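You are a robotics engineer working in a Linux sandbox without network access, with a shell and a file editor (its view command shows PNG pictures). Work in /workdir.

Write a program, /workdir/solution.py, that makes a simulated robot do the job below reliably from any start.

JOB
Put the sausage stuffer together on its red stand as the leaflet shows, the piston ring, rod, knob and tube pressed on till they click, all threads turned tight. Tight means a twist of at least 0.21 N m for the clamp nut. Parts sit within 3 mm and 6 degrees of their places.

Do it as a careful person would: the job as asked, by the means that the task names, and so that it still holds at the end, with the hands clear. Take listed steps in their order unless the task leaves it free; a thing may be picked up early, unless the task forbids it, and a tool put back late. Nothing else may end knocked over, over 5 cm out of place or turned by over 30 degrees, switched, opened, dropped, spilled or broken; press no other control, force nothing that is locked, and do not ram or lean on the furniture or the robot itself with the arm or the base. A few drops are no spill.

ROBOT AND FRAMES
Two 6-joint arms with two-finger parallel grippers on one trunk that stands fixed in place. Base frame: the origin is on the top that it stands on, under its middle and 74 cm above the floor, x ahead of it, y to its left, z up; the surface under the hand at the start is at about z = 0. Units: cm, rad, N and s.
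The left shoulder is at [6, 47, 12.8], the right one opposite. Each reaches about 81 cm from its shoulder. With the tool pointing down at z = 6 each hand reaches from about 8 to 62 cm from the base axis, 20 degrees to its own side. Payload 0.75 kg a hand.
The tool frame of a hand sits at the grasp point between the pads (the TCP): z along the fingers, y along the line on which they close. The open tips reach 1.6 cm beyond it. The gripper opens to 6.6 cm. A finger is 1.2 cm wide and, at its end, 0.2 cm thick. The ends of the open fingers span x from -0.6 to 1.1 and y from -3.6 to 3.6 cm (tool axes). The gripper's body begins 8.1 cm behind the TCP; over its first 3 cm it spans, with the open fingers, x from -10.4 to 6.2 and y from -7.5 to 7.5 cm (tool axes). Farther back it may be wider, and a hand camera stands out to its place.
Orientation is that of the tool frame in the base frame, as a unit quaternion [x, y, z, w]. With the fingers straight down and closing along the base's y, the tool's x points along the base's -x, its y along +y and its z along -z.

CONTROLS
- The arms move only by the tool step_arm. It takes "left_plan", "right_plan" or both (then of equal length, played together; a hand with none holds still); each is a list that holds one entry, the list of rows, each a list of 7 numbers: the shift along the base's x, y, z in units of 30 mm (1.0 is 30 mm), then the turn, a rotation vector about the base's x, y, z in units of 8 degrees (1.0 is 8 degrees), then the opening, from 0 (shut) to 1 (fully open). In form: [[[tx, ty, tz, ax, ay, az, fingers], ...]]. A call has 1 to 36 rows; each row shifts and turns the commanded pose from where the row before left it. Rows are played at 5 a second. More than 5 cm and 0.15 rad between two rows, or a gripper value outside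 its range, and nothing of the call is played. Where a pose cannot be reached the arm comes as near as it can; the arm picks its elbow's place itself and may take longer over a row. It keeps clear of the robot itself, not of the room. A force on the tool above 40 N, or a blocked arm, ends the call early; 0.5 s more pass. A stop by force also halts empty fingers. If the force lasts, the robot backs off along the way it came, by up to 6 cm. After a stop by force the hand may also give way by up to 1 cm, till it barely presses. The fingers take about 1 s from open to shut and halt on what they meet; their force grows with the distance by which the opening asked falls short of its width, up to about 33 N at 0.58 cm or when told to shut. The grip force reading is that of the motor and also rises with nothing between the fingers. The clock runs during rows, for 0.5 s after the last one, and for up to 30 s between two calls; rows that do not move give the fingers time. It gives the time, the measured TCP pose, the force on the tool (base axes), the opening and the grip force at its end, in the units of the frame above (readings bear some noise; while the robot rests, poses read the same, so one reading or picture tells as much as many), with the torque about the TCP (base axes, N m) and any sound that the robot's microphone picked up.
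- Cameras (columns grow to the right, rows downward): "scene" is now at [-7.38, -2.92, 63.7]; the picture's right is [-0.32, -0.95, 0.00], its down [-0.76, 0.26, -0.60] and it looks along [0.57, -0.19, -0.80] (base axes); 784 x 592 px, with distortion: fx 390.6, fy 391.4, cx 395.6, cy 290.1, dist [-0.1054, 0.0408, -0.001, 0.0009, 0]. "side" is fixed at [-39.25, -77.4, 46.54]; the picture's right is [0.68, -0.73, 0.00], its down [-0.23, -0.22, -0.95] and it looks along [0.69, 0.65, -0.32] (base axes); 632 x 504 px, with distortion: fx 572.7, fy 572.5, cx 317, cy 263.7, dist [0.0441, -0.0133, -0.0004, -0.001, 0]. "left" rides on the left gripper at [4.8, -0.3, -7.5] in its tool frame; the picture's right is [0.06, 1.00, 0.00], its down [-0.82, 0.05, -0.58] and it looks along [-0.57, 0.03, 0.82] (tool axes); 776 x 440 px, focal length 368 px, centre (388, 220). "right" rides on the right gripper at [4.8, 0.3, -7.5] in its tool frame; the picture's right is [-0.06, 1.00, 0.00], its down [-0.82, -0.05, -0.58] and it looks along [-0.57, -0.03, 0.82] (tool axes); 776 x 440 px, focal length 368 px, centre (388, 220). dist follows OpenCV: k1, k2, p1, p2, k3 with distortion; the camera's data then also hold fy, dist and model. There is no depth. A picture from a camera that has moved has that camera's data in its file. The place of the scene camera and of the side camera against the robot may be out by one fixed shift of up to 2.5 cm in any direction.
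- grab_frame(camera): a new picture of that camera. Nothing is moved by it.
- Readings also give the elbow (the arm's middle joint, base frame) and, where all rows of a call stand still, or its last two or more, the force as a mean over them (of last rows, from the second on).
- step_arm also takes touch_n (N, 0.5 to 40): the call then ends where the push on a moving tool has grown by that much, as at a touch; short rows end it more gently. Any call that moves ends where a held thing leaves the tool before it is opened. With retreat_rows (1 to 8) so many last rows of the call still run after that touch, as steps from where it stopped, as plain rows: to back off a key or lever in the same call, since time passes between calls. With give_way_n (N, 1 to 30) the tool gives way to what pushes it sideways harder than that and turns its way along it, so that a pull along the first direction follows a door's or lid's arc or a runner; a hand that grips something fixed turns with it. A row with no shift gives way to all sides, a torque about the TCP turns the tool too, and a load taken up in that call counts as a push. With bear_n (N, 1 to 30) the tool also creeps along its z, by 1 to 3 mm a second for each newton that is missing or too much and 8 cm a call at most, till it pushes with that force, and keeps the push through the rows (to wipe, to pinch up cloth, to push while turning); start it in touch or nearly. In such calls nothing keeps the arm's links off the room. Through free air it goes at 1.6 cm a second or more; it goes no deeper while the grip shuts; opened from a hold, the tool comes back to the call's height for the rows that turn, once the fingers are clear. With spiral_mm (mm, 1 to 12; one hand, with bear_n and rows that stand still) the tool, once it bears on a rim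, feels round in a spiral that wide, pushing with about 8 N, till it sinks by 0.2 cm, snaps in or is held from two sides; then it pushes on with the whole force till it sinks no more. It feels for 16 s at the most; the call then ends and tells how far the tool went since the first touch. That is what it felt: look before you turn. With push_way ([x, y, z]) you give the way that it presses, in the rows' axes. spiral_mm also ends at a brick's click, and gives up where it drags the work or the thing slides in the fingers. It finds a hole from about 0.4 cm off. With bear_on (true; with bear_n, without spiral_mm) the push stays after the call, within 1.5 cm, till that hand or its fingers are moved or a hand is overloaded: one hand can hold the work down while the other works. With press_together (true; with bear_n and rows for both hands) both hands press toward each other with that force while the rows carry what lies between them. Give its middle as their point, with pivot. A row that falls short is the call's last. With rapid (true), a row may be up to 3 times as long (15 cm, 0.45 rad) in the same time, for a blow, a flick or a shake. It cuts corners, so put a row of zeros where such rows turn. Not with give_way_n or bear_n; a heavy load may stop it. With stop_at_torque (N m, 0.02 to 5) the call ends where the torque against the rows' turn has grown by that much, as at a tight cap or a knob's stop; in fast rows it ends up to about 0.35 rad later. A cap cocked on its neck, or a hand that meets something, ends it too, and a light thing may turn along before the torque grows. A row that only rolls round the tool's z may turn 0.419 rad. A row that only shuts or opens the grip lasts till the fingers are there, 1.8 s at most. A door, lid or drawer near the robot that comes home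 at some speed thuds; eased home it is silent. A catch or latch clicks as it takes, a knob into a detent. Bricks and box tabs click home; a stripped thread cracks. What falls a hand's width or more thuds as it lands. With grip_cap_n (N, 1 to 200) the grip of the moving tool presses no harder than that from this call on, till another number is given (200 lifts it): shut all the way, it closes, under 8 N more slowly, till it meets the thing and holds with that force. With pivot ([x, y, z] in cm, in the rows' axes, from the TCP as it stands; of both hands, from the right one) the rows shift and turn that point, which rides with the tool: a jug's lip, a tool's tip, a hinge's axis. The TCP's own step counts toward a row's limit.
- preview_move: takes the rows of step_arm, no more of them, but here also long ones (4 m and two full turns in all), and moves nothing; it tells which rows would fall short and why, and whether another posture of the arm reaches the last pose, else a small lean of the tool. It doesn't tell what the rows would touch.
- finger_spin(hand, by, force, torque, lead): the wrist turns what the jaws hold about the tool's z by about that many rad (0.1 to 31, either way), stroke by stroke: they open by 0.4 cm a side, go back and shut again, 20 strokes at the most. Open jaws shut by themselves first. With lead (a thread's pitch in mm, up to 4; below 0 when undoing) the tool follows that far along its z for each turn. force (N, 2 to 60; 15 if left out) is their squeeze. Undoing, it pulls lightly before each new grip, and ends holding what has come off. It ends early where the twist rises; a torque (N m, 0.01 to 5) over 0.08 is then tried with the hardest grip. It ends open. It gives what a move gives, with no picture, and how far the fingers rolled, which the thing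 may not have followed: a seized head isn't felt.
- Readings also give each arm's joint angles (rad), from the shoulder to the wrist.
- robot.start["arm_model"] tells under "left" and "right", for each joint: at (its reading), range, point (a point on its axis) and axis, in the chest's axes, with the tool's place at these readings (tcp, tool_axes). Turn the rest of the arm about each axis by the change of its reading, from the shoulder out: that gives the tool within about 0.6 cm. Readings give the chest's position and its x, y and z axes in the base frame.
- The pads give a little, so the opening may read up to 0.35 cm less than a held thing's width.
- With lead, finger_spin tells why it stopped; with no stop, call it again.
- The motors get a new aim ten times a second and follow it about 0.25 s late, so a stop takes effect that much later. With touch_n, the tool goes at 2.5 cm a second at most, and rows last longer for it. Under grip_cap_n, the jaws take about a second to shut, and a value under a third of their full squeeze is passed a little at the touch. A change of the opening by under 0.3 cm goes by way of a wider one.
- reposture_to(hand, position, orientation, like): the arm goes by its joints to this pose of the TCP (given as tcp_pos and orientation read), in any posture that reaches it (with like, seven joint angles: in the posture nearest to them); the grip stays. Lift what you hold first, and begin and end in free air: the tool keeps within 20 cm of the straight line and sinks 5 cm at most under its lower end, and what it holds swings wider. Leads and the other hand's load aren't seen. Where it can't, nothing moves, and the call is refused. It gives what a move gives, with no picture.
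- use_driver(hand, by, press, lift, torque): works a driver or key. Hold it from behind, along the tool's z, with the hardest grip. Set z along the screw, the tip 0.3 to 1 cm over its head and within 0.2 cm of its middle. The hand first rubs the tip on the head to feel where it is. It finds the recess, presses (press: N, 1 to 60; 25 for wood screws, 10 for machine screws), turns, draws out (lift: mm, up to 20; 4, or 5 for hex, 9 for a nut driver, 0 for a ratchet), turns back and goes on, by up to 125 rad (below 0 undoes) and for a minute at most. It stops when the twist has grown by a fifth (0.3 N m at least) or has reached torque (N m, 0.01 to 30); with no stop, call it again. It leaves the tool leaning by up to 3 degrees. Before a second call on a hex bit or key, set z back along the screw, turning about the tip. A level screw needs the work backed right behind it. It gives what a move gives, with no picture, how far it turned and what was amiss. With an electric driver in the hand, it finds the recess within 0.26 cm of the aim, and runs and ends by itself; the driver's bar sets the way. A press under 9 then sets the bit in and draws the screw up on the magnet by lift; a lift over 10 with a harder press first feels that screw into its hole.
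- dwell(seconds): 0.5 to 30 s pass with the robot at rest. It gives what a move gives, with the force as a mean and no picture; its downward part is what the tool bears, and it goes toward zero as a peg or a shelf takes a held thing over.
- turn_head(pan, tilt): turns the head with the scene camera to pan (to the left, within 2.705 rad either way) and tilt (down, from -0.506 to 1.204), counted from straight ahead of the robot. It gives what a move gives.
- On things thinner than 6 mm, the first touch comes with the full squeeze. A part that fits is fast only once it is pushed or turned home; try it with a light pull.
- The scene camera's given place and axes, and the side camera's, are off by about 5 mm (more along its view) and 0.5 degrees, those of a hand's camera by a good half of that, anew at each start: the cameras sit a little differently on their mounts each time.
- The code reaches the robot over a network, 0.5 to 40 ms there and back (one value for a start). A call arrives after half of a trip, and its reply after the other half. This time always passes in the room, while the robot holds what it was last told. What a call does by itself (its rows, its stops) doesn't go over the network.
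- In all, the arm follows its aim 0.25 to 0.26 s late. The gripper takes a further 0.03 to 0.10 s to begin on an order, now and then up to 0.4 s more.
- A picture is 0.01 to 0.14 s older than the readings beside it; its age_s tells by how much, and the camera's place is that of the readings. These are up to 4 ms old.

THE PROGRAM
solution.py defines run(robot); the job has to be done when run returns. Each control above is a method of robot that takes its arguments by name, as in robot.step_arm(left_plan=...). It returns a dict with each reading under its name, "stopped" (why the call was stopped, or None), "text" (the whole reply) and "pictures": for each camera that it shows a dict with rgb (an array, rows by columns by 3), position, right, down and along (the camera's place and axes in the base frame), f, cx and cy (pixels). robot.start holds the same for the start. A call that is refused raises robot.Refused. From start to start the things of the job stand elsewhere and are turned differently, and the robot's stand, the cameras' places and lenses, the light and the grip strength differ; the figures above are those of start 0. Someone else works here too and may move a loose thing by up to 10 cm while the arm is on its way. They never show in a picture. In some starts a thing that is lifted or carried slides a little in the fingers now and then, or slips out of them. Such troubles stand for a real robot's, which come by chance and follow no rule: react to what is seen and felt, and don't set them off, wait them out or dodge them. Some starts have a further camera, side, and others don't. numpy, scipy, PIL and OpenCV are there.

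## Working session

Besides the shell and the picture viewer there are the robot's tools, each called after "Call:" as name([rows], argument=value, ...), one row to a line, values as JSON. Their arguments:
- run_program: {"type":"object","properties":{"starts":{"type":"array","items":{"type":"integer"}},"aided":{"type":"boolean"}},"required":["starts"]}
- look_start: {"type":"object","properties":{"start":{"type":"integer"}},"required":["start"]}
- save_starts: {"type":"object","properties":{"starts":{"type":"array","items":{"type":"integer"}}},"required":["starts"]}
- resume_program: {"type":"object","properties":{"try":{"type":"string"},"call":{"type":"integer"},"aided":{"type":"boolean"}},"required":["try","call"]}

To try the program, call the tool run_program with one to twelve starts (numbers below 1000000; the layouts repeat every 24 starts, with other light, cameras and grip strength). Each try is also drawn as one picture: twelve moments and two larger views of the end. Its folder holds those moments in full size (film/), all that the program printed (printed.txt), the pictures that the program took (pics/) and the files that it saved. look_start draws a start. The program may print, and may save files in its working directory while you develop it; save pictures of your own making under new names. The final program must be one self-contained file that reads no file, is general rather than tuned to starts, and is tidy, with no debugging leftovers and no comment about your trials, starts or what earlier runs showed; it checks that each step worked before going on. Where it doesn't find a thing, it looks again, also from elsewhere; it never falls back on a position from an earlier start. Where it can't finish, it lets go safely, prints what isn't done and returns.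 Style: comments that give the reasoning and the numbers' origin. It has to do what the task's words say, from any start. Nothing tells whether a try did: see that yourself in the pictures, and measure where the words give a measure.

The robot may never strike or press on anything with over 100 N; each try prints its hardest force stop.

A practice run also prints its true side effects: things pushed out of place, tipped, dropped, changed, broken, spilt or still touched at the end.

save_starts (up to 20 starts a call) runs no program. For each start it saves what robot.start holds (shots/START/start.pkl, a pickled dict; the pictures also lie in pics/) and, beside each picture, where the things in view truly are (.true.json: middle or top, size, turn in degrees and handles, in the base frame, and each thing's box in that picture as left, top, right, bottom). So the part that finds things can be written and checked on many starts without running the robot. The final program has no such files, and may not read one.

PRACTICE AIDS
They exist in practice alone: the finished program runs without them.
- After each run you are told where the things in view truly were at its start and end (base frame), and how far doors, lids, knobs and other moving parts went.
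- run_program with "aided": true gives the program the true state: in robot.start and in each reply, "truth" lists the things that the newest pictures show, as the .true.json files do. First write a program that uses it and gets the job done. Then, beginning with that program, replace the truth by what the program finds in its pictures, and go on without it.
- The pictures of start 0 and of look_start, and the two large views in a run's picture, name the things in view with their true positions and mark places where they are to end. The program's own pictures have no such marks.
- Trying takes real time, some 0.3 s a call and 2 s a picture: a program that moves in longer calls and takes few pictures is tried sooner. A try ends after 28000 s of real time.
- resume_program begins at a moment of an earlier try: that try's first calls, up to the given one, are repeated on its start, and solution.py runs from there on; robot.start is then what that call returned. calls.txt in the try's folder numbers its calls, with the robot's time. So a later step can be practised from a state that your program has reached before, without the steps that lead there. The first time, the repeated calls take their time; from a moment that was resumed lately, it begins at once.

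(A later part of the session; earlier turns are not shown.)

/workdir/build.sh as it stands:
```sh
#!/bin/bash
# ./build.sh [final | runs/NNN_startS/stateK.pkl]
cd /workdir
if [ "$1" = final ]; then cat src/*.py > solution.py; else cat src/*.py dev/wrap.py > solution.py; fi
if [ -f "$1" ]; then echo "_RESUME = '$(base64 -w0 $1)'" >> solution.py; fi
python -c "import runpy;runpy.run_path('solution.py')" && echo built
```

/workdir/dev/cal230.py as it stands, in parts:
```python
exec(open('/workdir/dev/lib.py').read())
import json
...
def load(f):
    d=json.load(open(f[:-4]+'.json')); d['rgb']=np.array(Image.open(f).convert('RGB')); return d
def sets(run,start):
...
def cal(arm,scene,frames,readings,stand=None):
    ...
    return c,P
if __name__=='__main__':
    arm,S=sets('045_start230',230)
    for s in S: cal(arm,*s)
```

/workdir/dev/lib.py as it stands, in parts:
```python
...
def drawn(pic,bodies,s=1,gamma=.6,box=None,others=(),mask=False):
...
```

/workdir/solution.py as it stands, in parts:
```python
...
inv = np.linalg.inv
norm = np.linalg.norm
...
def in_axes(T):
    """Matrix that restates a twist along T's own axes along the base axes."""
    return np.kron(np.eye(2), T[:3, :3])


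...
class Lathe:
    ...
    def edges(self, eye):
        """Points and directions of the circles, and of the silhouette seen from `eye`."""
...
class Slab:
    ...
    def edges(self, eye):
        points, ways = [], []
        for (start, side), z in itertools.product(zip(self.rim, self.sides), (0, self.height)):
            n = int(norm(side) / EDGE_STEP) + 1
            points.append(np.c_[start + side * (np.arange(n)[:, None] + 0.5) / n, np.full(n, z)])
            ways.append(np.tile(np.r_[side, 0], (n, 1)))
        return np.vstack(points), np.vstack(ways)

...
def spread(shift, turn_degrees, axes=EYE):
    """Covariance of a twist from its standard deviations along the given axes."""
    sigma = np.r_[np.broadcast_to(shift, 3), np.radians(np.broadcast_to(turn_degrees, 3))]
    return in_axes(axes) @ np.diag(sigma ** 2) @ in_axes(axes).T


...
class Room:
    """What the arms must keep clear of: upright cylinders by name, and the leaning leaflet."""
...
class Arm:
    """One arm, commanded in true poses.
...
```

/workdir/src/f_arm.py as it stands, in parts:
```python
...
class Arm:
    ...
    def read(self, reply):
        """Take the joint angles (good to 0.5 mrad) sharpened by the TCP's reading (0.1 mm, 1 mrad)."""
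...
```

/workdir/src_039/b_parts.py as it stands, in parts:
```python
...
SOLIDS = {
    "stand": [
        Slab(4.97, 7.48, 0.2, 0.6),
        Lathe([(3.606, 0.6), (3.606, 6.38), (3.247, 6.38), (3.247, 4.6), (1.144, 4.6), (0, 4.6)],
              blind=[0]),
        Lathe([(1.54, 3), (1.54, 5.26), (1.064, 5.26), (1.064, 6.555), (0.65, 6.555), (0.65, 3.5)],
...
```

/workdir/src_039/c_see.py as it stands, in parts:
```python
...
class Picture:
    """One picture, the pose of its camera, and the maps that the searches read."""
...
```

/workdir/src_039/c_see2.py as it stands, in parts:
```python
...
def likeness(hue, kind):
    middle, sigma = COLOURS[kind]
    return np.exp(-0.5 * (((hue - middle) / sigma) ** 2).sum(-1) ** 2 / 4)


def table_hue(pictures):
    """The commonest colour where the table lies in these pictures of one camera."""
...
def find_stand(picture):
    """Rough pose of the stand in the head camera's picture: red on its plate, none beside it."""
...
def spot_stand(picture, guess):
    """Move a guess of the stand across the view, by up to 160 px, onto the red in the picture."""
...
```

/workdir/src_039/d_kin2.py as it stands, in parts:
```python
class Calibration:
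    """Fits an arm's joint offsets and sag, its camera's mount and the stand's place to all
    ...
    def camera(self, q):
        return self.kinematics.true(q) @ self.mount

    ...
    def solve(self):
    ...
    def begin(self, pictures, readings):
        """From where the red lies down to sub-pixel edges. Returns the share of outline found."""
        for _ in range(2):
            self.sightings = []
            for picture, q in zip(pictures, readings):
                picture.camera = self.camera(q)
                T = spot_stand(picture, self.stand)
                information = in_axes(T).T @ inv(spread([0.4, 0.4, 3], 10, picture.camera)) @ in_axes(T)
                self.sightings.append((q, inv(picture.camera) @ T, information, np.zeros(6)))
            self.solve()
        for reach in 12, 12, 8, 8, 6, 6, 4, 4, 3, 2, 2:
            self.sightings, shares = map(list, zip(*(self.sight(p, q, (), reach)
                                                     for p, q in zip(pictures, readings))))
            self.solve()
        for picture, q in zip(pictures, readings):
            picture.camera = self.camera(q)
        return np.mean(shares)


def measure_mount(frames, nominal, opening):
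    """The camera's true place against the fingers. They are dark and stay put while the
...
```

```bash
cd /workdir; cat > /tmp/t.py <<'E'
import sys; sys.path.insert(0,'/workdir/dev')
exec(open('/workdir/dev/cal230.py').read().split("if __name__")[0])
arm,S=sets('045_start230',230)
scene,frames,readings=S[0]
scene=Picture(scene); scene.table=table_hue([scene]); stand=find_stand(scene)
c=Calibration(arm.model,measure_mount(frames,arm.mount,6.6),stand,[3,3,0.2])
P=[Picture(f,c.camera(q),c.mount,6.6) for f,q in zip(frames,readings)]
t=table_hue(P); print(t, scene.table)
ims=[]
for p in P:
    p.table=t; T=spot_stand(p,stand); print((T-stand)[:3,3])
    red=likeness(p.hue-p.table,'stand')
    a=drawn(p,[(SOLIDS['stand'],T)]); b=np.repeat((255*red).astype(np.uint8)[...,None],3,2)
    ims.append(cv2.resize(np.hstack([a,b]),None,fx=.5,fy=.5,interpolation=cv2.INTER_AREA))
cv2.imwrite('/tmp/m.png',np.vstack([np.hstack(ims[i:i+2]) for i in range(0,8,2)]))
for s in S: 
    P=[Picture(f,c.camera(q),c.mount,6.6) for f,q in zip(s[1],s[2])]; print(table_hue(P))
E
python3 /tmp/t.py; sed -n 1,62p src/c_see2.py
```

```text
[ 4.71 -0.12 -0.2 ] [ 4.63 -0.08 -0.25]
[-1.26 -0.06 -0.68]
[-1.24  0.35 -0.81]
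[-0.96  0.38 -0.77]
[-0.77  0.08 -0.93]
[-0.66 -0.2  -0.58]
[-1.16 -0.32 -0.15]
[-0.7  -0.08 -0.58]
[-1.66 -0.33 -0.29]
[7.33 9.32 0.14]
[-1.26  0.08 -0.29]
[ 4.71 -0.12 -0.2 ]
[ 4.7  -0.12 -0.2 ]
[ 4.68 -0.12 -0.2 ]
# ---------------------------------------------------------------- finding things by colour

# Colours as (brightness, redness, blueness) = log G, log R/G, log B/G, each less the table's,
# which takes out the light and the camera's cast. Medians and spreads are of pixels on the parts.
RED = (-0.8, 0.95, 0.04), (0.5, 0.3, 0.12)
COLOURS = {
    "table": ((0.0, 0.0, 0.0), (0.4, 0.05, 0.05)),
    "stand": RED,
    "yoke": RED,
    "seal": ((-0.27, 0.68, -0.42), (0.3, 0.14, 0.14)),
    "piston": ((0.27, 0.10, 0.13), (0.2, 0.05, 0.05)),
    "ring": ((-1.15, 0.17, 0.05), (0.35, 0.12, 0.12)),
    "rod": ((-0.13, 0.15, 0.03), (0.25, 0.09, 0.1)),
    "barrel": ((0.2, 0.04, 0.14), (0.15, 0.05, 0.04)),
    "bush": ((-0.25, 0.35, -0.79), (0.45, 0.1, 0.27)),
    "nut": ((-0.92, 0.10, 0.11), (0.3, 0.07, 0.07)),
    "knob": ((-0.55, 0.33, -0.06), (0.3, 0.09, 0.1)),
    "tube": ((0.36, 0.11, 0.12), (0.25, 0.05, 0.05)),
}

# The table top is searched in cells: from the arms' bases to past the leaflet's foot,
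# and from the right edge to the neighbouring kit.
CELL = 0.4
CELLS_X, CELLS_Y = np.arange(0, 60, CELL), np.arange(-60, 26, CELL)
CELLS = grid(CELLS_X, CELLS_Y)


def likeness(hue, kind):
    middle, sigma = COLOURS[kind]
    return np.exp(-0.5 * (((hue - middle) / sigma) ** 2).sum(-1) ** 2 / 4)


def table_hue(pictures):
    """The commonest colour where the table lies in these pictures of one camera."""
    points = grid(np.arange(10, 48), np.arange(-40, 10), [0])
    hues = np.vstack([p.read(p.hue, p.project(points[p.shows(points, ())])) for p in pictures])
    middle = np.median(hues, 0)
    for width in (0.12, 0.08, 0.05, 0.05):
        middle = np.median(hues[norm((hues - middle)[:, 1:], axis=1) < width], 0)
    return middle


def plan_view(pictures, kind, z):
    """How like `kind` each cell looks at this height, and how well it is seen, by picture.
    Steep views count most, as less stands in their way."""
    points = np.c_[CELLS, np.full(len(CELLS), z)]
    like, weight = [], []
    for p in pictures:
        pixels = p.project(points)
        like.append(likeness(p.read(p.hue, pixels) - p.table, kind))
        weight.append(p.read(p.open, pixels) * unit(points - p.camera[:3, 3])[:, 2] ** 4)
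    shape = len(pictures), len(CELLS_X), len(CELLS_Y)
    return np.reshape(like, shape), np.reshape(weight, shape)


def footprint(kind, T):
    """Filter that answers a body seen from above: plus on it, minus in a band round it."""
    n = 2 * int(9 / CELL) + 1
    points = np.c_[grid(*[(np.arange(n) - n // 2) * CELL] * 2), np.zeros(n * n)]
    eye = 1000 * UP
    reach = [s.hit(put(inv(T), eye), unit(points - eye) @ T[:3, :3]) for s in SOLIDS[kind]]
    body = np.isfinite(reach).any(0).reshape(n, n).astype(np.uint8)
```

View /tmp/m.png

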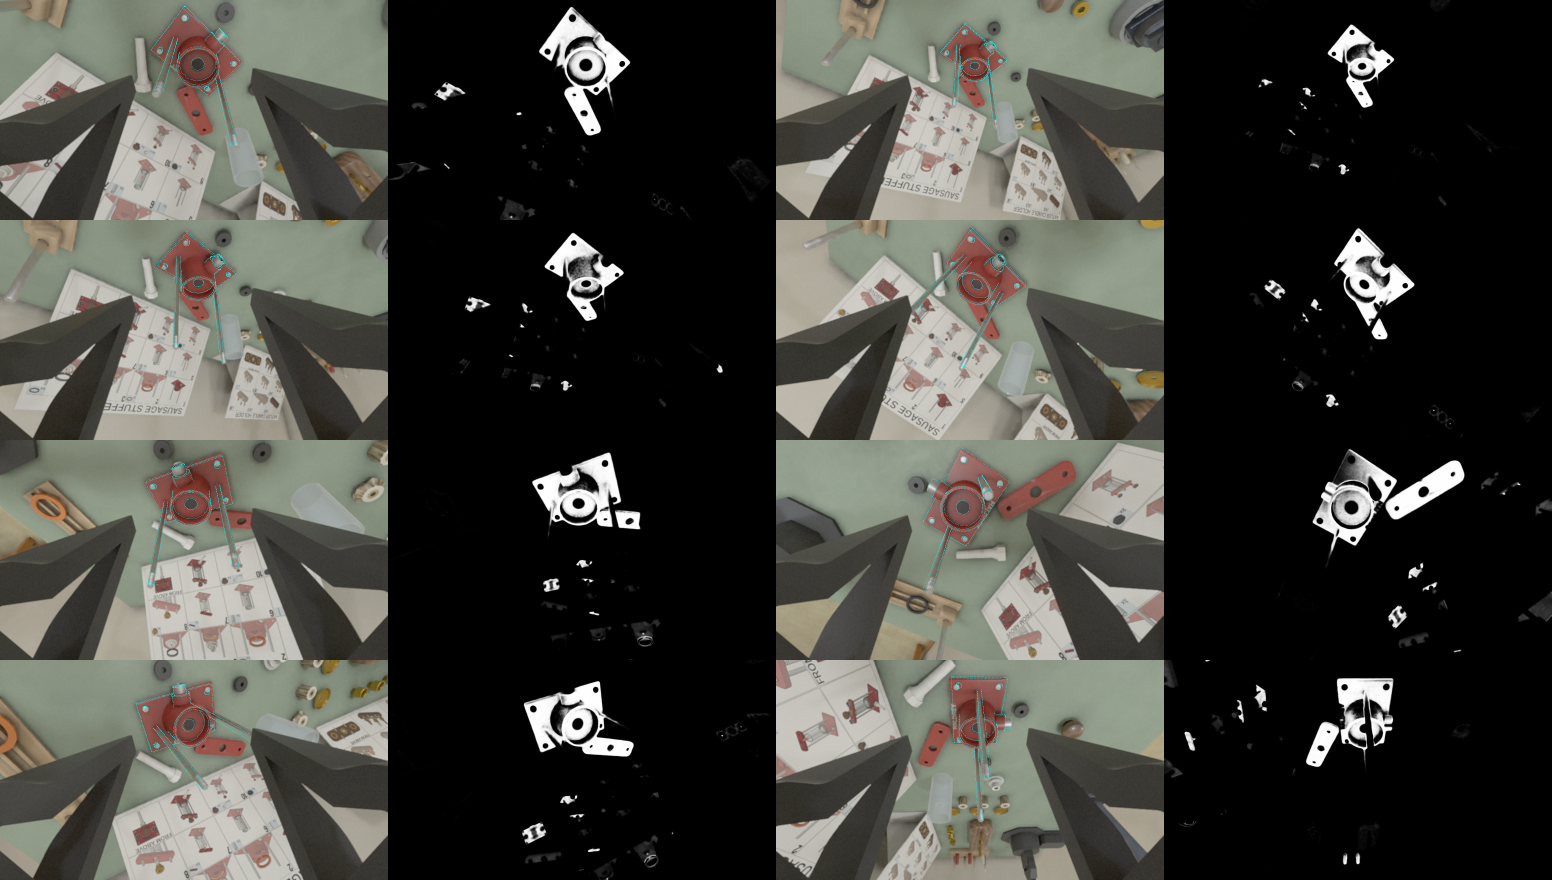

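```bash
cd /workdir; cp solution.py final_045.py; python3 - <<'E'
p='/workdir/src/d_kin2.py'; s=open(p).read()
old=s[s.index('        """From where the red lies down'):s.index('        for reach in 12, 12')]
new='''        """From where the red lies down to sub-pixel edges. Returns the share of outline found.
        The yoke is red too, so the two rough sightings that stray most are left out."""
        for _ in range(2):
            sightings, places = [], []
            for picture, q in zip(pictures, readings):
                picture.camera = self.camera(q)
                T = spot_stand(picture, self.stand)
                information = in_axes(T).T @ inv(spread([0.4, 0.4, 3], 10, picture.camera)) @ in_axes(T)
                sightings.append((q, inv(picture.camera) @ T, information, np.zeros(6)))
                places.append(T[:3, 3])
            self.sightings = [sightings[k] for k in norm(places - np.median(places, 0), axis=1).argsort()[:-2]]
            self.solve()
'''
open(p,'w').write(s.replace(old,new))
E
cat > dev/cal_all.py <<'E'
exec(open('/workdir/dev/cal230.py').read().split("if __name__")[0])
import io,contextlib
runs=sorted(os.path.basename(d) for p in ('037','038','039','042','045') for d in glob.glob(f'/workdir/runs/{p}_start*'))
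for run in runs[int(sys.argv[1])::2]:
    st=pickle.load(open('/workdir/shots/230/start.pkl','rb'))
    class R: start=st
    arm=Arm(R,'right',Room()); out=[]
    for f in sorted(glob.glob(f'/workdir/runs/{run}/pics/*.png'))[4:(40 if '230' in run else 15)]:
        if 'scene' in f: out.append([load(f),[],[]])
        elif len(out[-1][1])<10:
            d=load(f); out[-1][1].append(d); out[-1][2].append(arm.model.solve(Picture(d).camera@inv(arm.mount)))
    for s in out:
        print(run,end=' ')
        try: cal(arm,*s)
        except Exception as e: print('err',e)
        sys.stdout.flush()
E
(OMP_NUM_THREADS=1 timeout 560 python3 dev/cal_all.py 0 > /tmp/c0.txt 2>&1 &  OMP_NUM_THREADS=1 timeout 560 python3 dev/cal_all.py 1 > /tmp/c1.txt 2>&1; wait); cat /tmp/c0.txt /tmp/c1.txt | wc -l; cat /tmp/c0.txt /tmp/c1.txt | sed 's/.*\(0[34][0-9]_start[0-9]*\).*share \([0-9.]*\) stand \(.*\) off.*/\2 \1 \3/' | sort | head -6; grep 230 /tmp/c?.txt
```

```text
62
0.8 039_start208 [ 36.06 -20.57] 0.6
0.81 042_start216 [ 36.67 -21.32] -0.8
0.81 045_start230 [ 31.09 -20.87] -0.1
0.81 045_start230 [ 31.09 -20.87] -0.1
0.82 038_start193 [ 31.99 -15.94] -0.6
0.82 039_start215 [ 35.76 -15.36] 0.4
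/tmp/c1.txt:045_start230 rough [ 32.  -20.5] 0.0 share 0.81 stand [ 31.09 -20.87] -0.1 off [-0.32  0.38 -0.13 -0.18 -0.26  1.22]
/tmp/c1.txt:045_start230 rough [ 32.  -20.5] 0.0 share 0.82 stand [ 31.09 -20.86] -0.1 off [-0.33  0.33 -0.15 -0.2  -0.24  1.24]
/tmp/c1.txt:045_start230 rough [ 32.  -20.5] 0.0 share 0.81 stand [ 31.09 -20.87] -0.1 off [-0.33  0.25  0.11 -0.19 -0.3   1.24]
```

```bash
cd /workdir; ./build.sh; df -h /workdir | tail -1
```

```text
built
/dev/vda        252G   15G   67G  18% /
```

Call:
run_program(starts=[237,239,240,241,242,243,244,245,246,247,248,249])

```text
start 237: the program ran to its end; ended at 958 s after 673 calls; force stops 0; side effects: none; picture: runs/047_start237/film.png
truly, at the start (base frame, cm): base seal middle [21.5, -38.9, 2.0], turned 89.0 degrees; stuffer barrel middle [14.5, 3.9, 6.3], turned -65.0 degrees; piston middle [30.2, 6.1, 1.7], turned 18.0 degrees; yoke bar middle [14.0, -9.1, 0.6], turned 155.0 degrees; guide bush middle [41.5, -17.5, 1.0], turned 105.0 degrees; piston ring middle [30.8, -39.0, 2.1], turned 89.0 degrees; push rod middle [38.3, -39.1, 8.3], turned 89.0 degrees; clamp nut middle [31.6, -3.4, 0.8], turned 147.0 degrees; clamp nut middle [10.4, -18.4, 0.8], turned -173.0 degrees; palm knob middle [22.0, -21.8, 1.7], turned 48.0 degrees; stuffing tube middle [38.0, -25.8, 1.2], turned -53.0 degrees; walnut base middle [27.4, 46.7, 5.7], turned -90.0 degrees; parts rest middle [29.3, -39.0, 1.9], turned -1.0 degrees; candle cup middle [40.4, 39.2, 1.6], turned 90.0 degrees; leaflet middle [57.3, 46.7, 13.3], turned -90.0 degrees; candle middle [31.9, 72.0, 4.4], turned 90.0 degrees
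truly, at the end (base frame, cm): base seal middle [30.9, -15.7, 4.9], turned 112.0 degrees; stuffer barrel middle [30.8, -15.8, 11.4], turned -90.0 degrees; piston middle [30.8, -15.8, 6.8], turned 86.0 degrees; yoke bar middle [30.9, -15.8, 18.2], turned 90.0 degrees; guide bush middle [30.9, -15.8, 18.7], turned -158.0 degrees; piston ring middle [30.8, -15.8, 6.4], turned 35.0 degrees; push rod middle [30.8, -15.8, 14.4], turned -12.0 degrees; clamp nut middle [30.9, -10.4, 19.6], turned 46.0 degrees; clamp nut middle [30.9, -21.2, 19.6], turned 49.0 degrees; palm knob middle [30.8, -15.8, 22.4], turned -124.0 degrees; stuffing tube middle [20.6, -15.8, 3.0], turned -90.0 degrees; walnut base middle [27.4, 46.7, 5.7], turned -90.0 degrees; parts rest middle [29.2, -39.0, 1.9], turned -1.0 degrees; candle cup middle [40.4, 39.2, 1.6], turned 90.0 degrees; leaflet middle [57.3, 46.7, 13.3], turned -90.0 degrees; candle middle [31.9, 72.0, 4.4], turned 90.0 degrees
mount ring: the ring doesn't click
mount ring: the ring doesn't click
mount rod: the rod doesn't click
mount rod: the rod doesn't click
run_down nut 2: nut 2 hasn't gone down its thread
The stuffer is together.

start 239: the program ran to its end; ended at 764 s after 522 calls; force stops 0; side effects: none; picture: runs/047_start239/film.png
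truly, at the start (base frame, cm): base seal middle [25.7, -39.9, 2.0], turned 85.0 degrees; stuffer barrel middle [17.0, -1.5, 6.3], turned 149.0 degrees; piston middle [27.5, -5.1, 1.7], turned -69.0 degrees; yoke bar middle [19.6, -19.5, 0.6], turned -8.0 degrees; guide bush middle [43.7, -18.5, 1.0], turned -109.0 degrees; piston ring middle [34.9, -40.7, 2.1], turned 85.0 degrees; push rod middle [42.4, -41.4, 8.3], turned 85.0 degrees; clamp nut middle [23.5, -29.1, 0.8], turned 94.0 degrees; clamp nut middle [34.8, 6.2, 0.8], turned 156.0 degrees; palm knob middle [42.1, 1.7, 1.7], turned -170.0 degrees; stuffing tube middle [43.0, -28.1, 1.2], turned -31.0 degrees; walnut base middle [32.4, 46.7, 5.7], turned -90.0 degrees; candle cup middle [45.4, 39.2, 1.6], turned 90.0 degrees; parts rest middle [33.4, -40.6, 1.9], turned -5.0 degrees; candle middle [29.9, 72.0, 4.4], turned 90.0 degrees; candle middle [36.9, 72.0, 4.4], turned 90.0 degrees
truly, at the end (base frame, cm): base seal middle [36.0, -15.8, 4.9], turned 124.0 degrees; stuffer barrel middle [35.9, -15.9, 11.3], turned 136.0 degrees; piston middle [35.8, -15.8, 6.8], turned -51.0 degrees; yoke bar middle [35.9, -15.8, 18.2], turned 90.0 degrees; guide bush middle [35.9, -15.8, 18.7], turned -74.0 degrees; piston ring middle [35.8, -15.8, 6.4], turned -58.0 degrees; push rod middle [35.8, -15.8, 14.4], turned 131.0 degrees; clamp nut middle [35.9, -10.4, 19.6], turned 5.0 degrees; clamp nut middle [35.9, -21.2, 19.6], turned 169.0 degrees; palm knob middle [35.8, -15.8, 22.4], turned -141.0 degrees; stuffing tube middle [25.6, -15.8, 3.0], turned -90.0 degrees; walnut base middle [32.4, 46.7, 5.7], turned -90.0 degrees; candle cup middle [45.4, 39.2, 1.6], turned 90.0 degrees; parts rest middle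 [33.2, -40.6, 1.9], turned -5.0 degrees; candle middle [29.9, 72.0, 4.4], turned 90.0 degrees; candle middle [36.9, 72.0, 4.4], turned 90.0 degrees
mount ring: the ring doesn't go in
The stuffer is together.

start 240: the program ran to its end; ended at 737 s after 499 calls; force stops 0; side effects: none; picture: runs/047_start240/film.png
truly, at the start (base frame, cm): base seal middle [31.4, -47.0, 2.0], turned 89.0 degrees; stuffer barrel middle [42.1, -4.0, 6.3], turned -154.0 degrees; piston middle [14.8, -3.5, 1.7], turned 92.0 degrees; yoke bar middle [20.2, -33.0, 0.6], turned -20.0 degrees; guide bush middle [20.3, -24.4, 1.0], turned 6.0 degrees; piston ring middle [40.7, -47.3, 2.1], turned 89.0 degrees; push rod middle [48.2, -47.5, 8.3], turned 89.0 degrees; clamp nut middle [30.0, -8.6, 0.8], turned -50.0 degrees; clamp nut middle [36.0, 5.9, 0.8], turned 88.0 degrees; palm knob middle [26.8, -16.4, 1.7], turned 33.0 degrees; stuffing tube middle [43.2, -35.6, 1.2], turned -60.0 degrees; walnut base middle [32.4, 41.7, 5.7], turned -90.0 degrees; candle middle [29.9, 67.0, 4.4], turned 90.0 degrees; candle middle [36.9, 67.0, 4.4], turned 90.0 degrees; candle cup middle [45.4, 34.2, 1.6], turned 90.0 degrees; antler tine middle [28.2, 73.9, 5.3], turned 0.0 degrees
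truly, at the end (base frame, cm): base seal middle [35.9, -20.8, 4.8], turned 144.0 degrees; stuffer barrel middle [35.9, -20.7, 11.3], turned -132.0 degrees; piston middle [35.9, -20.6, 6.8], turned 76.0 degrees; yoke bar middle [35.9, -20.7, 18.2], turned 90.0 degrees; guide bush middle [35.9, -20.6, 18.7], turned -11.0 degrees; piston ring middle [35.9, -20.6, 6.4], turned -165.0 degrees; push rod middle [35.9, -20.6, 14.4], turned 144.0 degrees; clamp nut middle [35.9, -15.4, 19.6], turned -176.0 degrees; clamp nut middle [35.9, -26.2, 19.6], turned 105.0 degrees; palm knob middle [35.9, -20.6, 22.4], turned -74.0 degrees; stuffing tube middle [25.6, -20.8, 3.0], turned -90.0 degrees; walnut base middle [32.4, 41.7, 5.7], turned -90.0 degrees; candle middle [29.9, 67.0, 4.4], turned 90.0 degrees; candle middle [36.9, 67.0, 4.4], turned 90.0 degrees; candle cup middle [45.4, 34.2, 1.6], turned 90.0 degrees; antler tine middle [28.2, 73.9, 5.3], turned 0.0 degrees
tighten nut 2: there is nothing between the fingers
The stuffer is together.

start 241: the program ran to its end; ended at 631 s after 437 calls; force stops 0; side effects: none; picture: runs/047_start241/film.png
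truly, at the start (base frame, cm): base seal middle [25.3, -38.9, 2.0], turned 80.0 degrees; stuffer barrel middle [26.0, 7.0, 6.3], turned 93.0 degrees; piston middle [37.9, -1.6, 1.7], turned 129.0 degrees; yoke bar middle [16.8, -29.6, 0.6], turned -175.0 degrees; guide bush middle [21.3, -3.0, 1.0], turned 137.0 degrees; piston ring middle [34.4, -40.5, 2.1], turned 80.0 degrees; push rod middle [41.8, -41.7, 8.3], turned 80.0 degrees; clamp nut middle [42.5, -13.4, 0.8], turned -70.0 degrees; clamp nut middle [19.1, -21.3, 0.8], turned 147.0 degrees; palm knob middle [9.1, -10.3, 1.7], turned 99.0 degrees; stuffing tube middle [40.4, -28.2, 1.2], turned -58.0 degrees; walnut base middle [27.4, 46.7, 5.7], turned -90.0 degrees; candle cup middle [40.4, 39.2, 1.6], turned 90.0 degrees; leaflet middle [57.3, 46.7, 13.3], turned -90.0 degrees; parts rest middle [33.0, -40.2, 1.9], turned -10.0 degrees; candle middle [31.9, 72.0, 4.4], turned 90.0 degrees
truly, at the end (base frame, cm): base seal middle [30.9, -15.8, 4.9], turned 105.0 degrees; stuffer barrel middle [30.9, -15.8, 11.3], turned 81.0 degrees; piston middle [31.0, -15.8, 6.8], turned 127.0 degrees; yoke bar middle [30.9, -15.7, 18.2], turned -90.0 degrees; guide bush middle [30.9, -15.7, 18.7], turned 114.0 degrees; piston ring middle [31.0, -15.8, 6.4], turned 108.0 degrees; push rod middle [31.0, -15.8, 14.4], turned 120.0 degrees; clamp nut middle [30.9, -21.2, 19.6], turned -40.0 degrees; clamp nut middle [30.9, -10.4, 19.6], turned 64.0 degrees; palm knob middle [31.0, -15.8, 22.4], turned 60.0 degrees; stuffing tube middle [20.6, -15.8, 3.0], turned -90.0 degrees; walnut base middle [27.4, 46.7, 5.7], turned -90.0 degrees; candle cup middle [40.4, 39.2, 1.6], turned 90.0 degrees; leaflet middle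 [57.3, 46.7, 13.3], turned -90.0 degrees; parts rest middle [32.9, -40.2, 1.9], turned -10.0 degrees; candle middle [31.9, 72.0, 4.4], turned 90.0 degrees
The stuffer is together.

start 242: the program ran to its end; ended at 913 s after 628 calls; force stops 0; side effects: none; picture: runs/047_start242/film.png
truly, at the start (base frame, cm): base seal middle [29.7, -47.0, 2.0], turned 101.0 degrees; stuffer barrel middle [33.5, -6.0, 6.3], turned -142.0 degrees; piston middle [14.6, -13.9, 1.7], turned -32.0 degrees; yoke bar middle [13.0, -31.0, 0.6], turned 174.0 degrees; guide bush middle [20.8, 6.0, 1.0], turned -68.0 degrees; piston ring middle [38.8, -45.3, 2.1], turned 101.0 degrees; push rod middle [46.2, -43.9, 8.3], turned 101.0 degrees; clamp nut middle [30.7, 5.8, 0.8], turned 114.0 degrees; clamp nut middle [45.5, -9.8, 0.8], turned 123.0 degrees; palm knob middle [46.8, -22.5, 1.7], turned 12.0 degrees; stuffing tube middle [44.7, -31.9, 1.2], turned -65.0 degrees; walnut base middle [32.4, 41.7, 5.7], turned -90.0 degrees; candle middle [29.9, 67.0, 4.4], turned 90.0 degrees; parts rest middle [37.4, -45.5, 1.9], turned 11.0 degrees; candle middle [36.9, 67.0, 4.4], turned 90.0 degrees; candle cup middle [45.4, 34.2, 1.6], turned 90.0 degrees
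truly, at the end (base frame, cm): base seal middle [36.0, -20.8, 4.9], turned 158.0 degrees; stuffer barrel middle [35.9, -20.8, 11.3], turned -152.0 degrees; piston middle [35.9, -20.7, 6.8], turned -50.0 degrees; yoke bar middle [35.8, -20.7, 18.2], turned -90.0 degrees; guide bush middle [35.9, -20.7, 18.7], turned -99.0 degrees; piston ring middle [35.9, -20.7, 6.4], turned -133.0 degrees; push rod middle [35.9, -20.7, 14.4], turned 148.0 degrees; clamp nut middle [35.9, -15.4, 19.6], turned 23.0 degrees; clamp nut middle [35.9, -26.2, 19.6], turned 149.0 degrees; palm knob middle [35.9, -20.7, 22.4], turned 26.0 degrees; stuffing tube middle [25.6, -20.8, 3.0], turned -90.0 degrees; walnut base middle [32.4, 41.7, 5.7], turned -90.0 degrees; candle middle [29.9, 67.0, 4.4], turned 90.0 degrees; parts rest middle [37.4, -45.6, 1.9], turned 11.0 degrees; candle middle [36.9, 67.0, 4.4], turned 90.0 degrees; candle cup middle [45.4, 34.2, 1.6], turned 90.0 degrees
mount ring: the ring doesn't go in
mount bush: there is nothing between the fingers
The stuffer is together.

start 243: the program ran to its end; ended at 991 s after 615 calls; force stops 0; side effects: none; picture: runs/047_start243/film.png
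truly, at the start (base frame, cm): base seal middle [21.7, -44.4, 2.0], turned 69.0 degrees; stuffer barrel middle [16.4, -0.4, 6.3], turned 85.0 degrees; piston middle [25.4, 5.0, 1.7], turned 17.0 degrees; yoke bar middle [22.5, -13.0, 0.6], turned 24.0 degrees; guide bush middle [46.5, -21.5, 1.0], turned 8.0 degrees; piston ring middle [30.4, -47.7, 2.1], turned 69.0 degrees; push rod middle [37.4, -50.3, 8.3], turned 69.0 degrees; clamp nut middle [35.1, -5.3, 0.8], turned 51.0 degrees; clamp nut middle [37.8, 1.7, 0.8], turned 122.0 degrees; palm knob middle [19.5, -25.8, 1.7], turned 14.0 degrees; stuffing tube middle [39.7, -33.4, 1.2], turned -98.0 degrees; walnut base middle [32.4, 41.7, 5.7], turned -90.0 degrees; candle middle [29.9, 67.0, 4.4], turned 90.0 degrees; candle middle [36.9, 67.0, 4.4], turned 90.0 degrees; parts rest middle [29.0, -47.1, 1.9], turned -21.0 degrees; candle cup middle [45.4, 34.2, 1.6], turned 90.0 degrees
truly, at the end (base frame, cm): base seal middle [36.0, -20.7, 4.9], turned 108.0 degrees; stuffer barrel middle [35.9, -20.8, 11.4], turned 73.0 degrees; piston middle [35.9, -20.7, 6.8], turned -10.0 degrees; yoke bar middle [35.9, -20.8, 18.2], turned 90.0 degrees; guide bush middle [35.9, -20.7, 18.7], turned 23.0 degrees; piston ring middle [35.9, -20.7, 6.4], turned -29.0 degrees; push rod middle [35.9, -20.7, 14.4], turned 126.0 degrees; clamp nut middle [35.9, -15.4, 19.6], turned -84.0 degrees; clamp nut middle [35.9, -26.2, 19.6], turned 162.0 degrees; palm knob middle [35.9, -20.7, 22.4], turned -3.0 degrees; stuffing tube middle [25.6, -20.8, 3.0], turned -90.0 degrees; walnut base middle [32.4, 41.7, 5.7], turned -90.0 degrees; candle middle [29.9, 67.0, 4.4], turned 90.0 degrees; candle middle [36.9, 67.0, 4.4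], turned 90.0 degrees; parts rest middle [29.0, -47.1, 1.9], turned -21.0 degrees; candle cup middle [45.4, 34.2, 1.6], turned 90.0 degrees
mount ring: there is nothing between the fingers
mount ring: something is in the hand's way
mount ring: the ring could not be gripped
mount ring: the ring could not be gripped
mount ring: the ring doesn't go in
mount ring: there is nothing between the fingers
mount tube: the tube needs another grip
The stuffer is together.

start 244: the program ran to its end; ended at 767 s after 535 calls; force stops 0; side effects: none; picture: runs/047_start244/film.png
truly, at the start (base frame, cm): base seal middle [25.7, -48.0, 2.0], turned 95.0 degrees; stuffer barrel middle [47.1, -3.8, 6.3], turned -58.0 degrees; piston middle [23.5, -15.3, 1.7], turned 135.0 degrees; yoke bar middle [34.2, -3.8, 0.6], turned -179.0 degrees; guide bush middle [31.0, 5.5, 1.0], turned 179.0 degrees; piston ring middle [34.9, -47.2, 2.1], turned 95.0 degrees; push rod middle [42.4, -46.6, 8.3], turned 95.0 degrees; clamp nut middle [22.1, -5.5, 0.8], turned -170.0 degrees; clamp nut middle [45.2, 5.3, 0.8], turned -2.0 degrees; palm knob middle [24.1, -29.2, 1.7], turned -109.0 degrees; stuffing tube middle [36.7, -36.4, 1.2], turned -84.0 degrees; walnut base middle [32.4, 41.7, 5.7], turned -90.0 degrees; leaflet middle [62.3, 41.7, 13.3], turned -90.0 degrees; parts rest middle [33.4, -47.3, 1.9], turned 5.0 degrees; candle cup middle [45.4, 34.2, 1.6], turned 90.0 degrees; candle middle [36.9, 67.0, 4.4], turned 90.0 degrees
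truly, at the end (base frame, cm): base seal middle [35.9, -20.7, 4.9], turned 149.0 degrees; stuffer barrel middle [35.9, -20.8, 11.3], turned -40.0 degrees; piston middle [35.9, -20.8, 6.8], turned 129.0 degrees; yoke bar middle [35.8, -20.7, 18.2], turned -90.0 degrees; guide bush middle [35.9, -20.8, 18.7], turned 161.0 degrees; piston ring middle [35.9, -20.8, 6.4], turned -178.0 degrees; push rod middle [35.9, -20.8, 14.4], turned 146.0 degrees; clamp nut middle [35.9, -26.2, 19.6], turned -173.0 degrees; clamp nut middle [35.9, -15.4, 19.6], turned -65.0 degrees; palm knob middle [35.9, -20.8, 22.4], turned -128.0 degrees; stuffing tube middle [25.6, -20.8, 3.0], turned -90.0 degrees; walnut base middle [32.4, 41.7, 5.7], turned -90.0 degrees; leaflet middle [62.3, 41.7, 13.3], turned -90.0 degrees; parts rest middle [33.3, -47.3, 1.9], turned 5.0 degrees; candle cup middle [45.4, 34.2, 1.6], turned 90.0 degrees; candle middle [36.9, 67.0, 4.4], turned 90.0 degrees
The stuffer is together.

start 245: the program ran to its end; ended at 927 s after 658 calls; force stops 0; side effects: none; picture: runs/047_start245/film.png
truly, at the start (base frame, cm): base seal middle [20.5, -39.8, 2.0], turned 73.0 degrees; stuffer barrel middle [38.4, 4.1, 6.3], turned 70.0 degrees; piston middle [15.3, -7.2, 1.7], turned -50.0 degrees; yoke bar middle [15.4, -18.9, 0.6], turned 176.0 degrees; guide bush middle [27.6, -4.8, 1.0], turned -76.0 degrees; piston ring middle [29.4, -42.5, 2.1], turned 73.0 degrees; push rod middle [36.6, -44.8, 8.3], turned 73.0 degrees; clamp nut middle [37.4, -5.8, 0.8], turned 47.0 degrees; clamp nut middle [16.5, 0.5, 0.8], turned -117.0 degrees; palm knob middle [20.9, -26.7, 1.7], turned 124.0 degrees; stuffing tube middle [31.6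, -28.4, 1.2], turned -88.0 degrees; leaflet middle [57.3, 46.7, 13.3], turned -90.0 degrees; candle cup middle [40.4, 39.2, 1.6], turned 90.0 degrees; parts rest middle [28.0, -42.1, 1.9], turned -17.0 degrees; walnut base middle [27.4, 46.7, 5.7], turned -90.0 degrees; candle middle [38.9, 72.0, 4.4], turned 90.0 degrees
truly, at the end (base frame, cm): base seal middle [30.9, -15.8, 4.9], turned 110.0 degrees; stuffer barrel middle [30.9, -15.8, 11.3], turned 72.0 degrees; piston middle [30.8, -15.8, 6.8], turned -75.0 degrees; yoke bar middle [30.8, -15.7, 18.2], turned -90.0 degrees; guide bush middle [30.8, -15.8, 18.7], turned -134.0 degrees; piston ring middle [30.8, -15.8, 6.4], turned -55.0 degrees; push rod middle [30.8, -15.8, 14.4], turned 120.0 degrees; clamp nut middle [30.9, -10.4, 19.6], turned -108.0 degrees; clamp nut middle [30.9, -21.2, 19.6], turned -105.0 degrees; palm knob middle [30.8, -15.8, 22.4], turned -173.0 degrees; stuffing tube middle [20.6, -15.8, 3.0], turned -90.0 degrees; leaflet middle [57.3, 46.7, 13.3], turned -90.0 degrees; candle cup middle [40.4, 39.2, 1.6], turned 90.0 degrees; walnut base middle [27.4, 46.7, 5.7], turned -90.0 degrees; parts rest middle [28.0, -42.1, 1.9], turned -17.0 degrees; candle middle [38.9, 72.0, 4.4], turned 90.0 degrees
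mount ring: the ring doesn't go in
The stuffer is together.

start 246: the program ran to its end; ended at 982 s after 662 calls; force stops 0; side effects: none; picture: runs/047_start246/film.png
truly, at the start (base frame, cm): base seal middle [19.2, -40.0, 2.0], turned 87.0 degrees; stuffer barrel middle [46.5, -17.0, 6.3], turned -166.0 degrees; piston middle [11.2, -14.8, 1.7], turned -149.0 degrees; yoke bar middle [26.3, -9.2, 0.6], turned -115.0 degrees; guide bush middle [46.5, 5.4, 1.0], turned 82.0 degrees; piston ring middle [28.5, -40.5, 2.1], turned 87.0 degrees; push rod middle [36.0, -41.0, 8.3], turned 87.0 degrees; clamp nut middle [30.6, -27.5, 0.8], turned -74.0 degrees; clamp nut middle [28.3, 1.8, 0.8], turned 52.0 degrees; palm knob middle [39.0, -3.0, 1.7], turned 8.0 degrees; stuffing tube middle [44.0, -25.9, 1.2], turned -74.0 degrees; walnut base middle [32.4, 46.7, 5.7], turned -90.0 degrees; parts rest middle [27.0, -40.4, 1.9], turned -3.0 degrees; candle cup middle [45.4, 39.2, 1.6], turned 90.0 degrees; leaflet middle [62.3, 46.7, 13.3], turned -90.0 degrees; candle middle [36.9, 72.0, 4.4], turned 90.0 degrees
truly, at the end (base frame, cm): base seal middle [35.9, -15.7, 4.8], turned 110.0 degrees; stuffer barrel middle [35.9, -15.8, 11.3], turned -129.0 degrees; piston middle [35.9, -15.8, 6.8], turned -164.0 degrees; yoke bar middle [35.8, -15.7, 18.2], turned -90.0 degrees; guide bush middle [35.9, -15.8, 18.7], turned -100.0 degrees; piston ring middle [35.9, -15.8, 6.4], turned 115.0 degrees; push rod middle [35.9, -15.8, 14.4], turned 122.0 degrees; clamp nut middle [35.9, -21.2, 19.6], turned 154.0 degrees; clamp nut middle [35.9, -10.4, 19.6], turned -32.0 degrees; palm knob middle [35.9, -15.8, 22.4], turned -52.0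 degrees; stuffing tube middle [25.6, -15.8, 3.0], turned 90.0 degrees; walnut base middle [32.4, 46.7, 5.7], turned -90.0 degrees; parts rest middle [26.9, -40.5, 1.9], turned -3.0 degrees; candle cup middle [45.4, 39.2, 1.6], turned 90.0 degrees; leaflet middle [62.3, 46.7, 13.3], turned -90.0 degrees; candle middle [36.9, 72.0, 4.4], turned 90.0 degrees
mount bush: there is nothing between the fingers
mount tube: a pose is out of reach
mount tube: there is nothing between the fingers
mount tube: the tube needs another grip
The stuffer is together.

start 247: the program ran to its end; ended at 757 s after 515 calls; force stops 0; side effects: none; picture: runs/047_start247/film.png
truly, at the start (base frame, cm): base seal middle [23.6, -38.9, 2.0], turned 92.0 degrees; stuffer barrel middle [41.4, 6.4, 6.3], turned -36.0 degrees; piston middle [31.2, 4.5, 1.7], turned -89.0 degrees; yoke bar middle [9.7, -21.1, 0.6], turned -31.0 degrees; guide bush middle [39.5, -3.9, 1.0], turned -174.0 degrees; piston ring middle [32.8, -38.6, 2.1], turned 92.0 degrees; push rod middle [40.3, -38.4, 8.3], turned 92.0 degrees; clamp nut middle [26.8, -3.6, 0.8], turned 71.0 degrees; clamp nut middle [21.2, -23.9, 0.8], turned 142.0 degrees; palm knob middle [40.8, -18.5, 1.7], turned -135.0 degrees; stuffing tube middle [37.9, -27.9, 1.2], turned -63.0 degrees; walnut base middle [27.4, 46.7, 5.7], turned -90.0 degrees; candle cup middle [40.4, 39.2, 1.6], turned 90.0 degrees; parts rest middle [31.3, -38.6, 1.9], turned 2.0 degrees; leaflet middle [57.3, 46.7, 13.3], turned -90.0 degrees; candle middle [31.9, 72.0, 4.4], turned 90.0 degrees
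truly, at the end (base frame, cm): base seal middle [30.9, -15.8, 4.9], turned 115.0 degrees; stuffer barrel middle [30.9, -15.8, 11.4], turned -27.0 degrees; piston middle [30.8, -15.8, 6.8], turned -78.0 degrees; yoke bar middle [30.9, -15.8, 18.2], turned -90.0 degrees; guide bush middle [30.9, -15.7, 18.7], turned -180.0 degrees; piston ring middle [30.8, -15.8, 6.4], turned 103.0 degrees; push rod middle [30.8, -15.7, 14.4], turned 132.0 degrees; clamp nut middle [30.9, -10.4, 19.6], turned -25.0 degrees; clamp nut middle [30.9, -21.2, 19.6], turned -73.0 degrees; palm knob middle [30.8, -15.7, 22.4], turned -111.0 degrees; stuffing tube middle [20.6, -15.8, 3.0], turned -90.0 degrees; walnut base middle [27.4, 46.7, 5.7], turned -90.0 degrees; candle cup middle [40.4, 39.2, 1.6], turned 90.0 degrees; parts rest middle [31.4, -38.7, 1.9], turned 2.0 degrees; leaflet middle [57.3, 46.7, 13.3], turned -90.0 degrees; candle middle [31.9, 72.0, 4.4], turned 90.0 degrees
mount nut 2: the nut 2 has been moved
The stuffer is together.

start 248: the program ran to its end; ended at 1071 s after 470 calls; force stops 0; side effects: stuffer seal on the floor; picture: runs/047_start248/film.png
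truly, at the start (base frame, cm): base seal middle [23.5, -39.6, 2.0], turned 82.0 degrees; stuffer barrel middle [37.7, 5.5, 6.3], turned 154.0 degrees; piston middle [21.0, -24.4, 1.7], turned -8.0 degrees; yoke bar middle [15.8, -7.2, 0.6], turned -138.0 degrees; guide bush middle [29.4, 8.2, 1.0], turned 178.0 degrees; piston ring middle [32.8, -40.8, 2.1], turned 82.0 degrees; push rod middle [40.2, -41.8, 8.3], turned 82.0 degrees; clamp nut middle [27.4, -1.8, 0.8], turned 51.0 degrees; clamp nut middle [23.6, 9.2, 0.8], turned 150.0 degrees; palm knob middle [40.7, -19.8, 1.7], turned 77.0 degrees; stuffing tube middle [33.4, -28.8, 1.2], turned -67.0 degrees; walnut base middle [27.4, 46.7, 5.7], turned -90.0 degrees; candle cup middle [40.4, 39.2, 1.6], turned 90.0 degrees; parts rest middle [31.3, -40.6, 1.9], turned -8.0 degrees; leaflet middle [57.3, 46.7, 13.3], turned -90.0 degrees; leaflet middle [55.2, -17.8, 13.3], turned -91.0 degrees
truly, at the end (base frame, cm): base seal middle [-78.1, -23.4, -71.0], turned 180.0 degrees; stuffer barrel middle [37.7, 5.5, 6.3], turned 154.0 degrees; piston middle [21.0, -24.4, 1.7], turned -8.0 degrees; yoke bar middle [15.8, -7.2, 0.6], turned -138.0 degrees; guide bush middle [29.4, 8.2, 1.0], turned 178.0 degrees; piston ring middle [32.8, -40.8, 2.1], turned 82.0 degrees; push rod middle [40.2, -41.8, 8.3], turned 82.0 degrees; clamp nut middle [27.4, -1.8, 0.8], turned 51.0 degrees; clamp nut middle [23.6, 9.2, 0.8], turned 150.0 degrees; palm knob middle [40.7, -19.8, 1.7], turned 77.0 degrees; stuffing tube middle [33.4, -28.8, 1.2], turned -67.0 degrees; walnut base middle [27.4, 46.7, 5.7], turned -90.0 degrees; candle cup middle [40.4, 39.2, 1.6], turned 90.0 degrees; parts rest middle [31.3, -40.6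, 1.9], turned -8.0 degrees; leaflet middle [57.3, 46.7, 13.3], turned -90.0 degrees; leaflet middle [55.2, -17.8, 13.3], turned -91.0 degrees
mount seal: the seal is nowhere to be seen
mount seal: the seal is nowhere to be seen
mount seal: the seal is nowhere to be seen
mount seal: the seal is nowhere to be seen
mount seal: the seal is nowhere to be seen
mount seal: the seal is nowhere to be seen
mount seal: the seal is nowhere to be seen
Not done: mount seal, mount piston, mount ring, mount rod, mount barrel, mount yoke, mount bush, mount nut 1, run_down nut 1, mount nut 2, run_down nut 2, tighten nut 2, tighten nut 1, tighten nut 2,

start 249: the program ran to its end; ended at 681 s after 466 calls; force stops 0; side effects: none; picture: runs/047_start249/film.png
truly, at the start (base frame, cm): base seal middle [10.2, -33.5, 2.0], turned 88.0 degrees; stuffer barrel middle [30.0, 2.9, 6.3], turned -96.0 degrees; piston middle [20.4, -1.5, 1.7], turned 177.0 degrees; yoke bar middle [12.5, -21.6, 0.6], turned 168.0 degrees; guide bush middle [39.1, -5.0, 1.0], turned 68.0 degrees; piston ring middle [19.5, -33.9, 2.1], turned 88.0 degrees; push rod middle [27.0, -34.2, 8.3], turned 88.0 degrees; clamp nut middle [12.4, -8.3, 0.8], turned 118.0 degrees; clamp nut middle [12.7, -14.2, 0.8], turned -51.0 degrees; palm knob middle [23.9, -11.4, 1.7], turned 71.0 degrees; stuffing tube middle [36.8, -27.6, 1.2], turned -53.0 degrees; walnut base middle [27.4, 46.7, 5.7], turned -90.0 degrees; candle cup middle [40.4, 39.2, 1.6], turned 90.0 degrees; leaflet middle [57.3, 46.7, 13.3], turned -90.0 degrees; parts rest middle [18.0, -33.8, 1.9], turned -2.0 degrees; candle middle [31.9, 72.0, 4.4], turned 90.0 degrees
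truly, at the end (base frame, cm): base seal middle [30.9, -15.7, 4.9], turned 64.0 degrees; stuffer barrel middle [30.9, -15.8, 11.3], turned -94.0 degrees; piston middle [30.9, -15.8, 6.8], turned 170.0 degrees; yoke bar middle [30.8, -15.7, 18.2], turned -90.0 degrees; guide bush middle [30.9, -15.8, 18.7], turned 73.0 degrees; piston ring middle [30.9, -15.8, 6.4], turned 110.0 degrees; push rod middle [30.9, -15.8, 14.4], turned 108.0 degrees; clamp nut middle [30.9, -10.4, 19.6], turned -5.0 degrees; clamp nut middle [30.9, -21.2, 19.6], turned -38.0 degrees; palm knob middle [30.9, -15.8, 22.4], turned -69.0 degrees; stuffing tube middle [20.6, -15.8, 3.0], turned -90.0 degrees; walnut base middle [27.4, 46.7, 5.7], turned -90.0 degrees; candle cup middle [40.4, 39.2, 1.6], turned 90.0 degrees; leaflet middle [57.3, 46.7, 13.3], turned -90.0 degrees; parts rest middle [18.0, -33.8, 1.9], turned -2.0 degrees; candle middle [31.9, 72.0, 4.4], turned 90.0 degrees
The stuffer is together.
```

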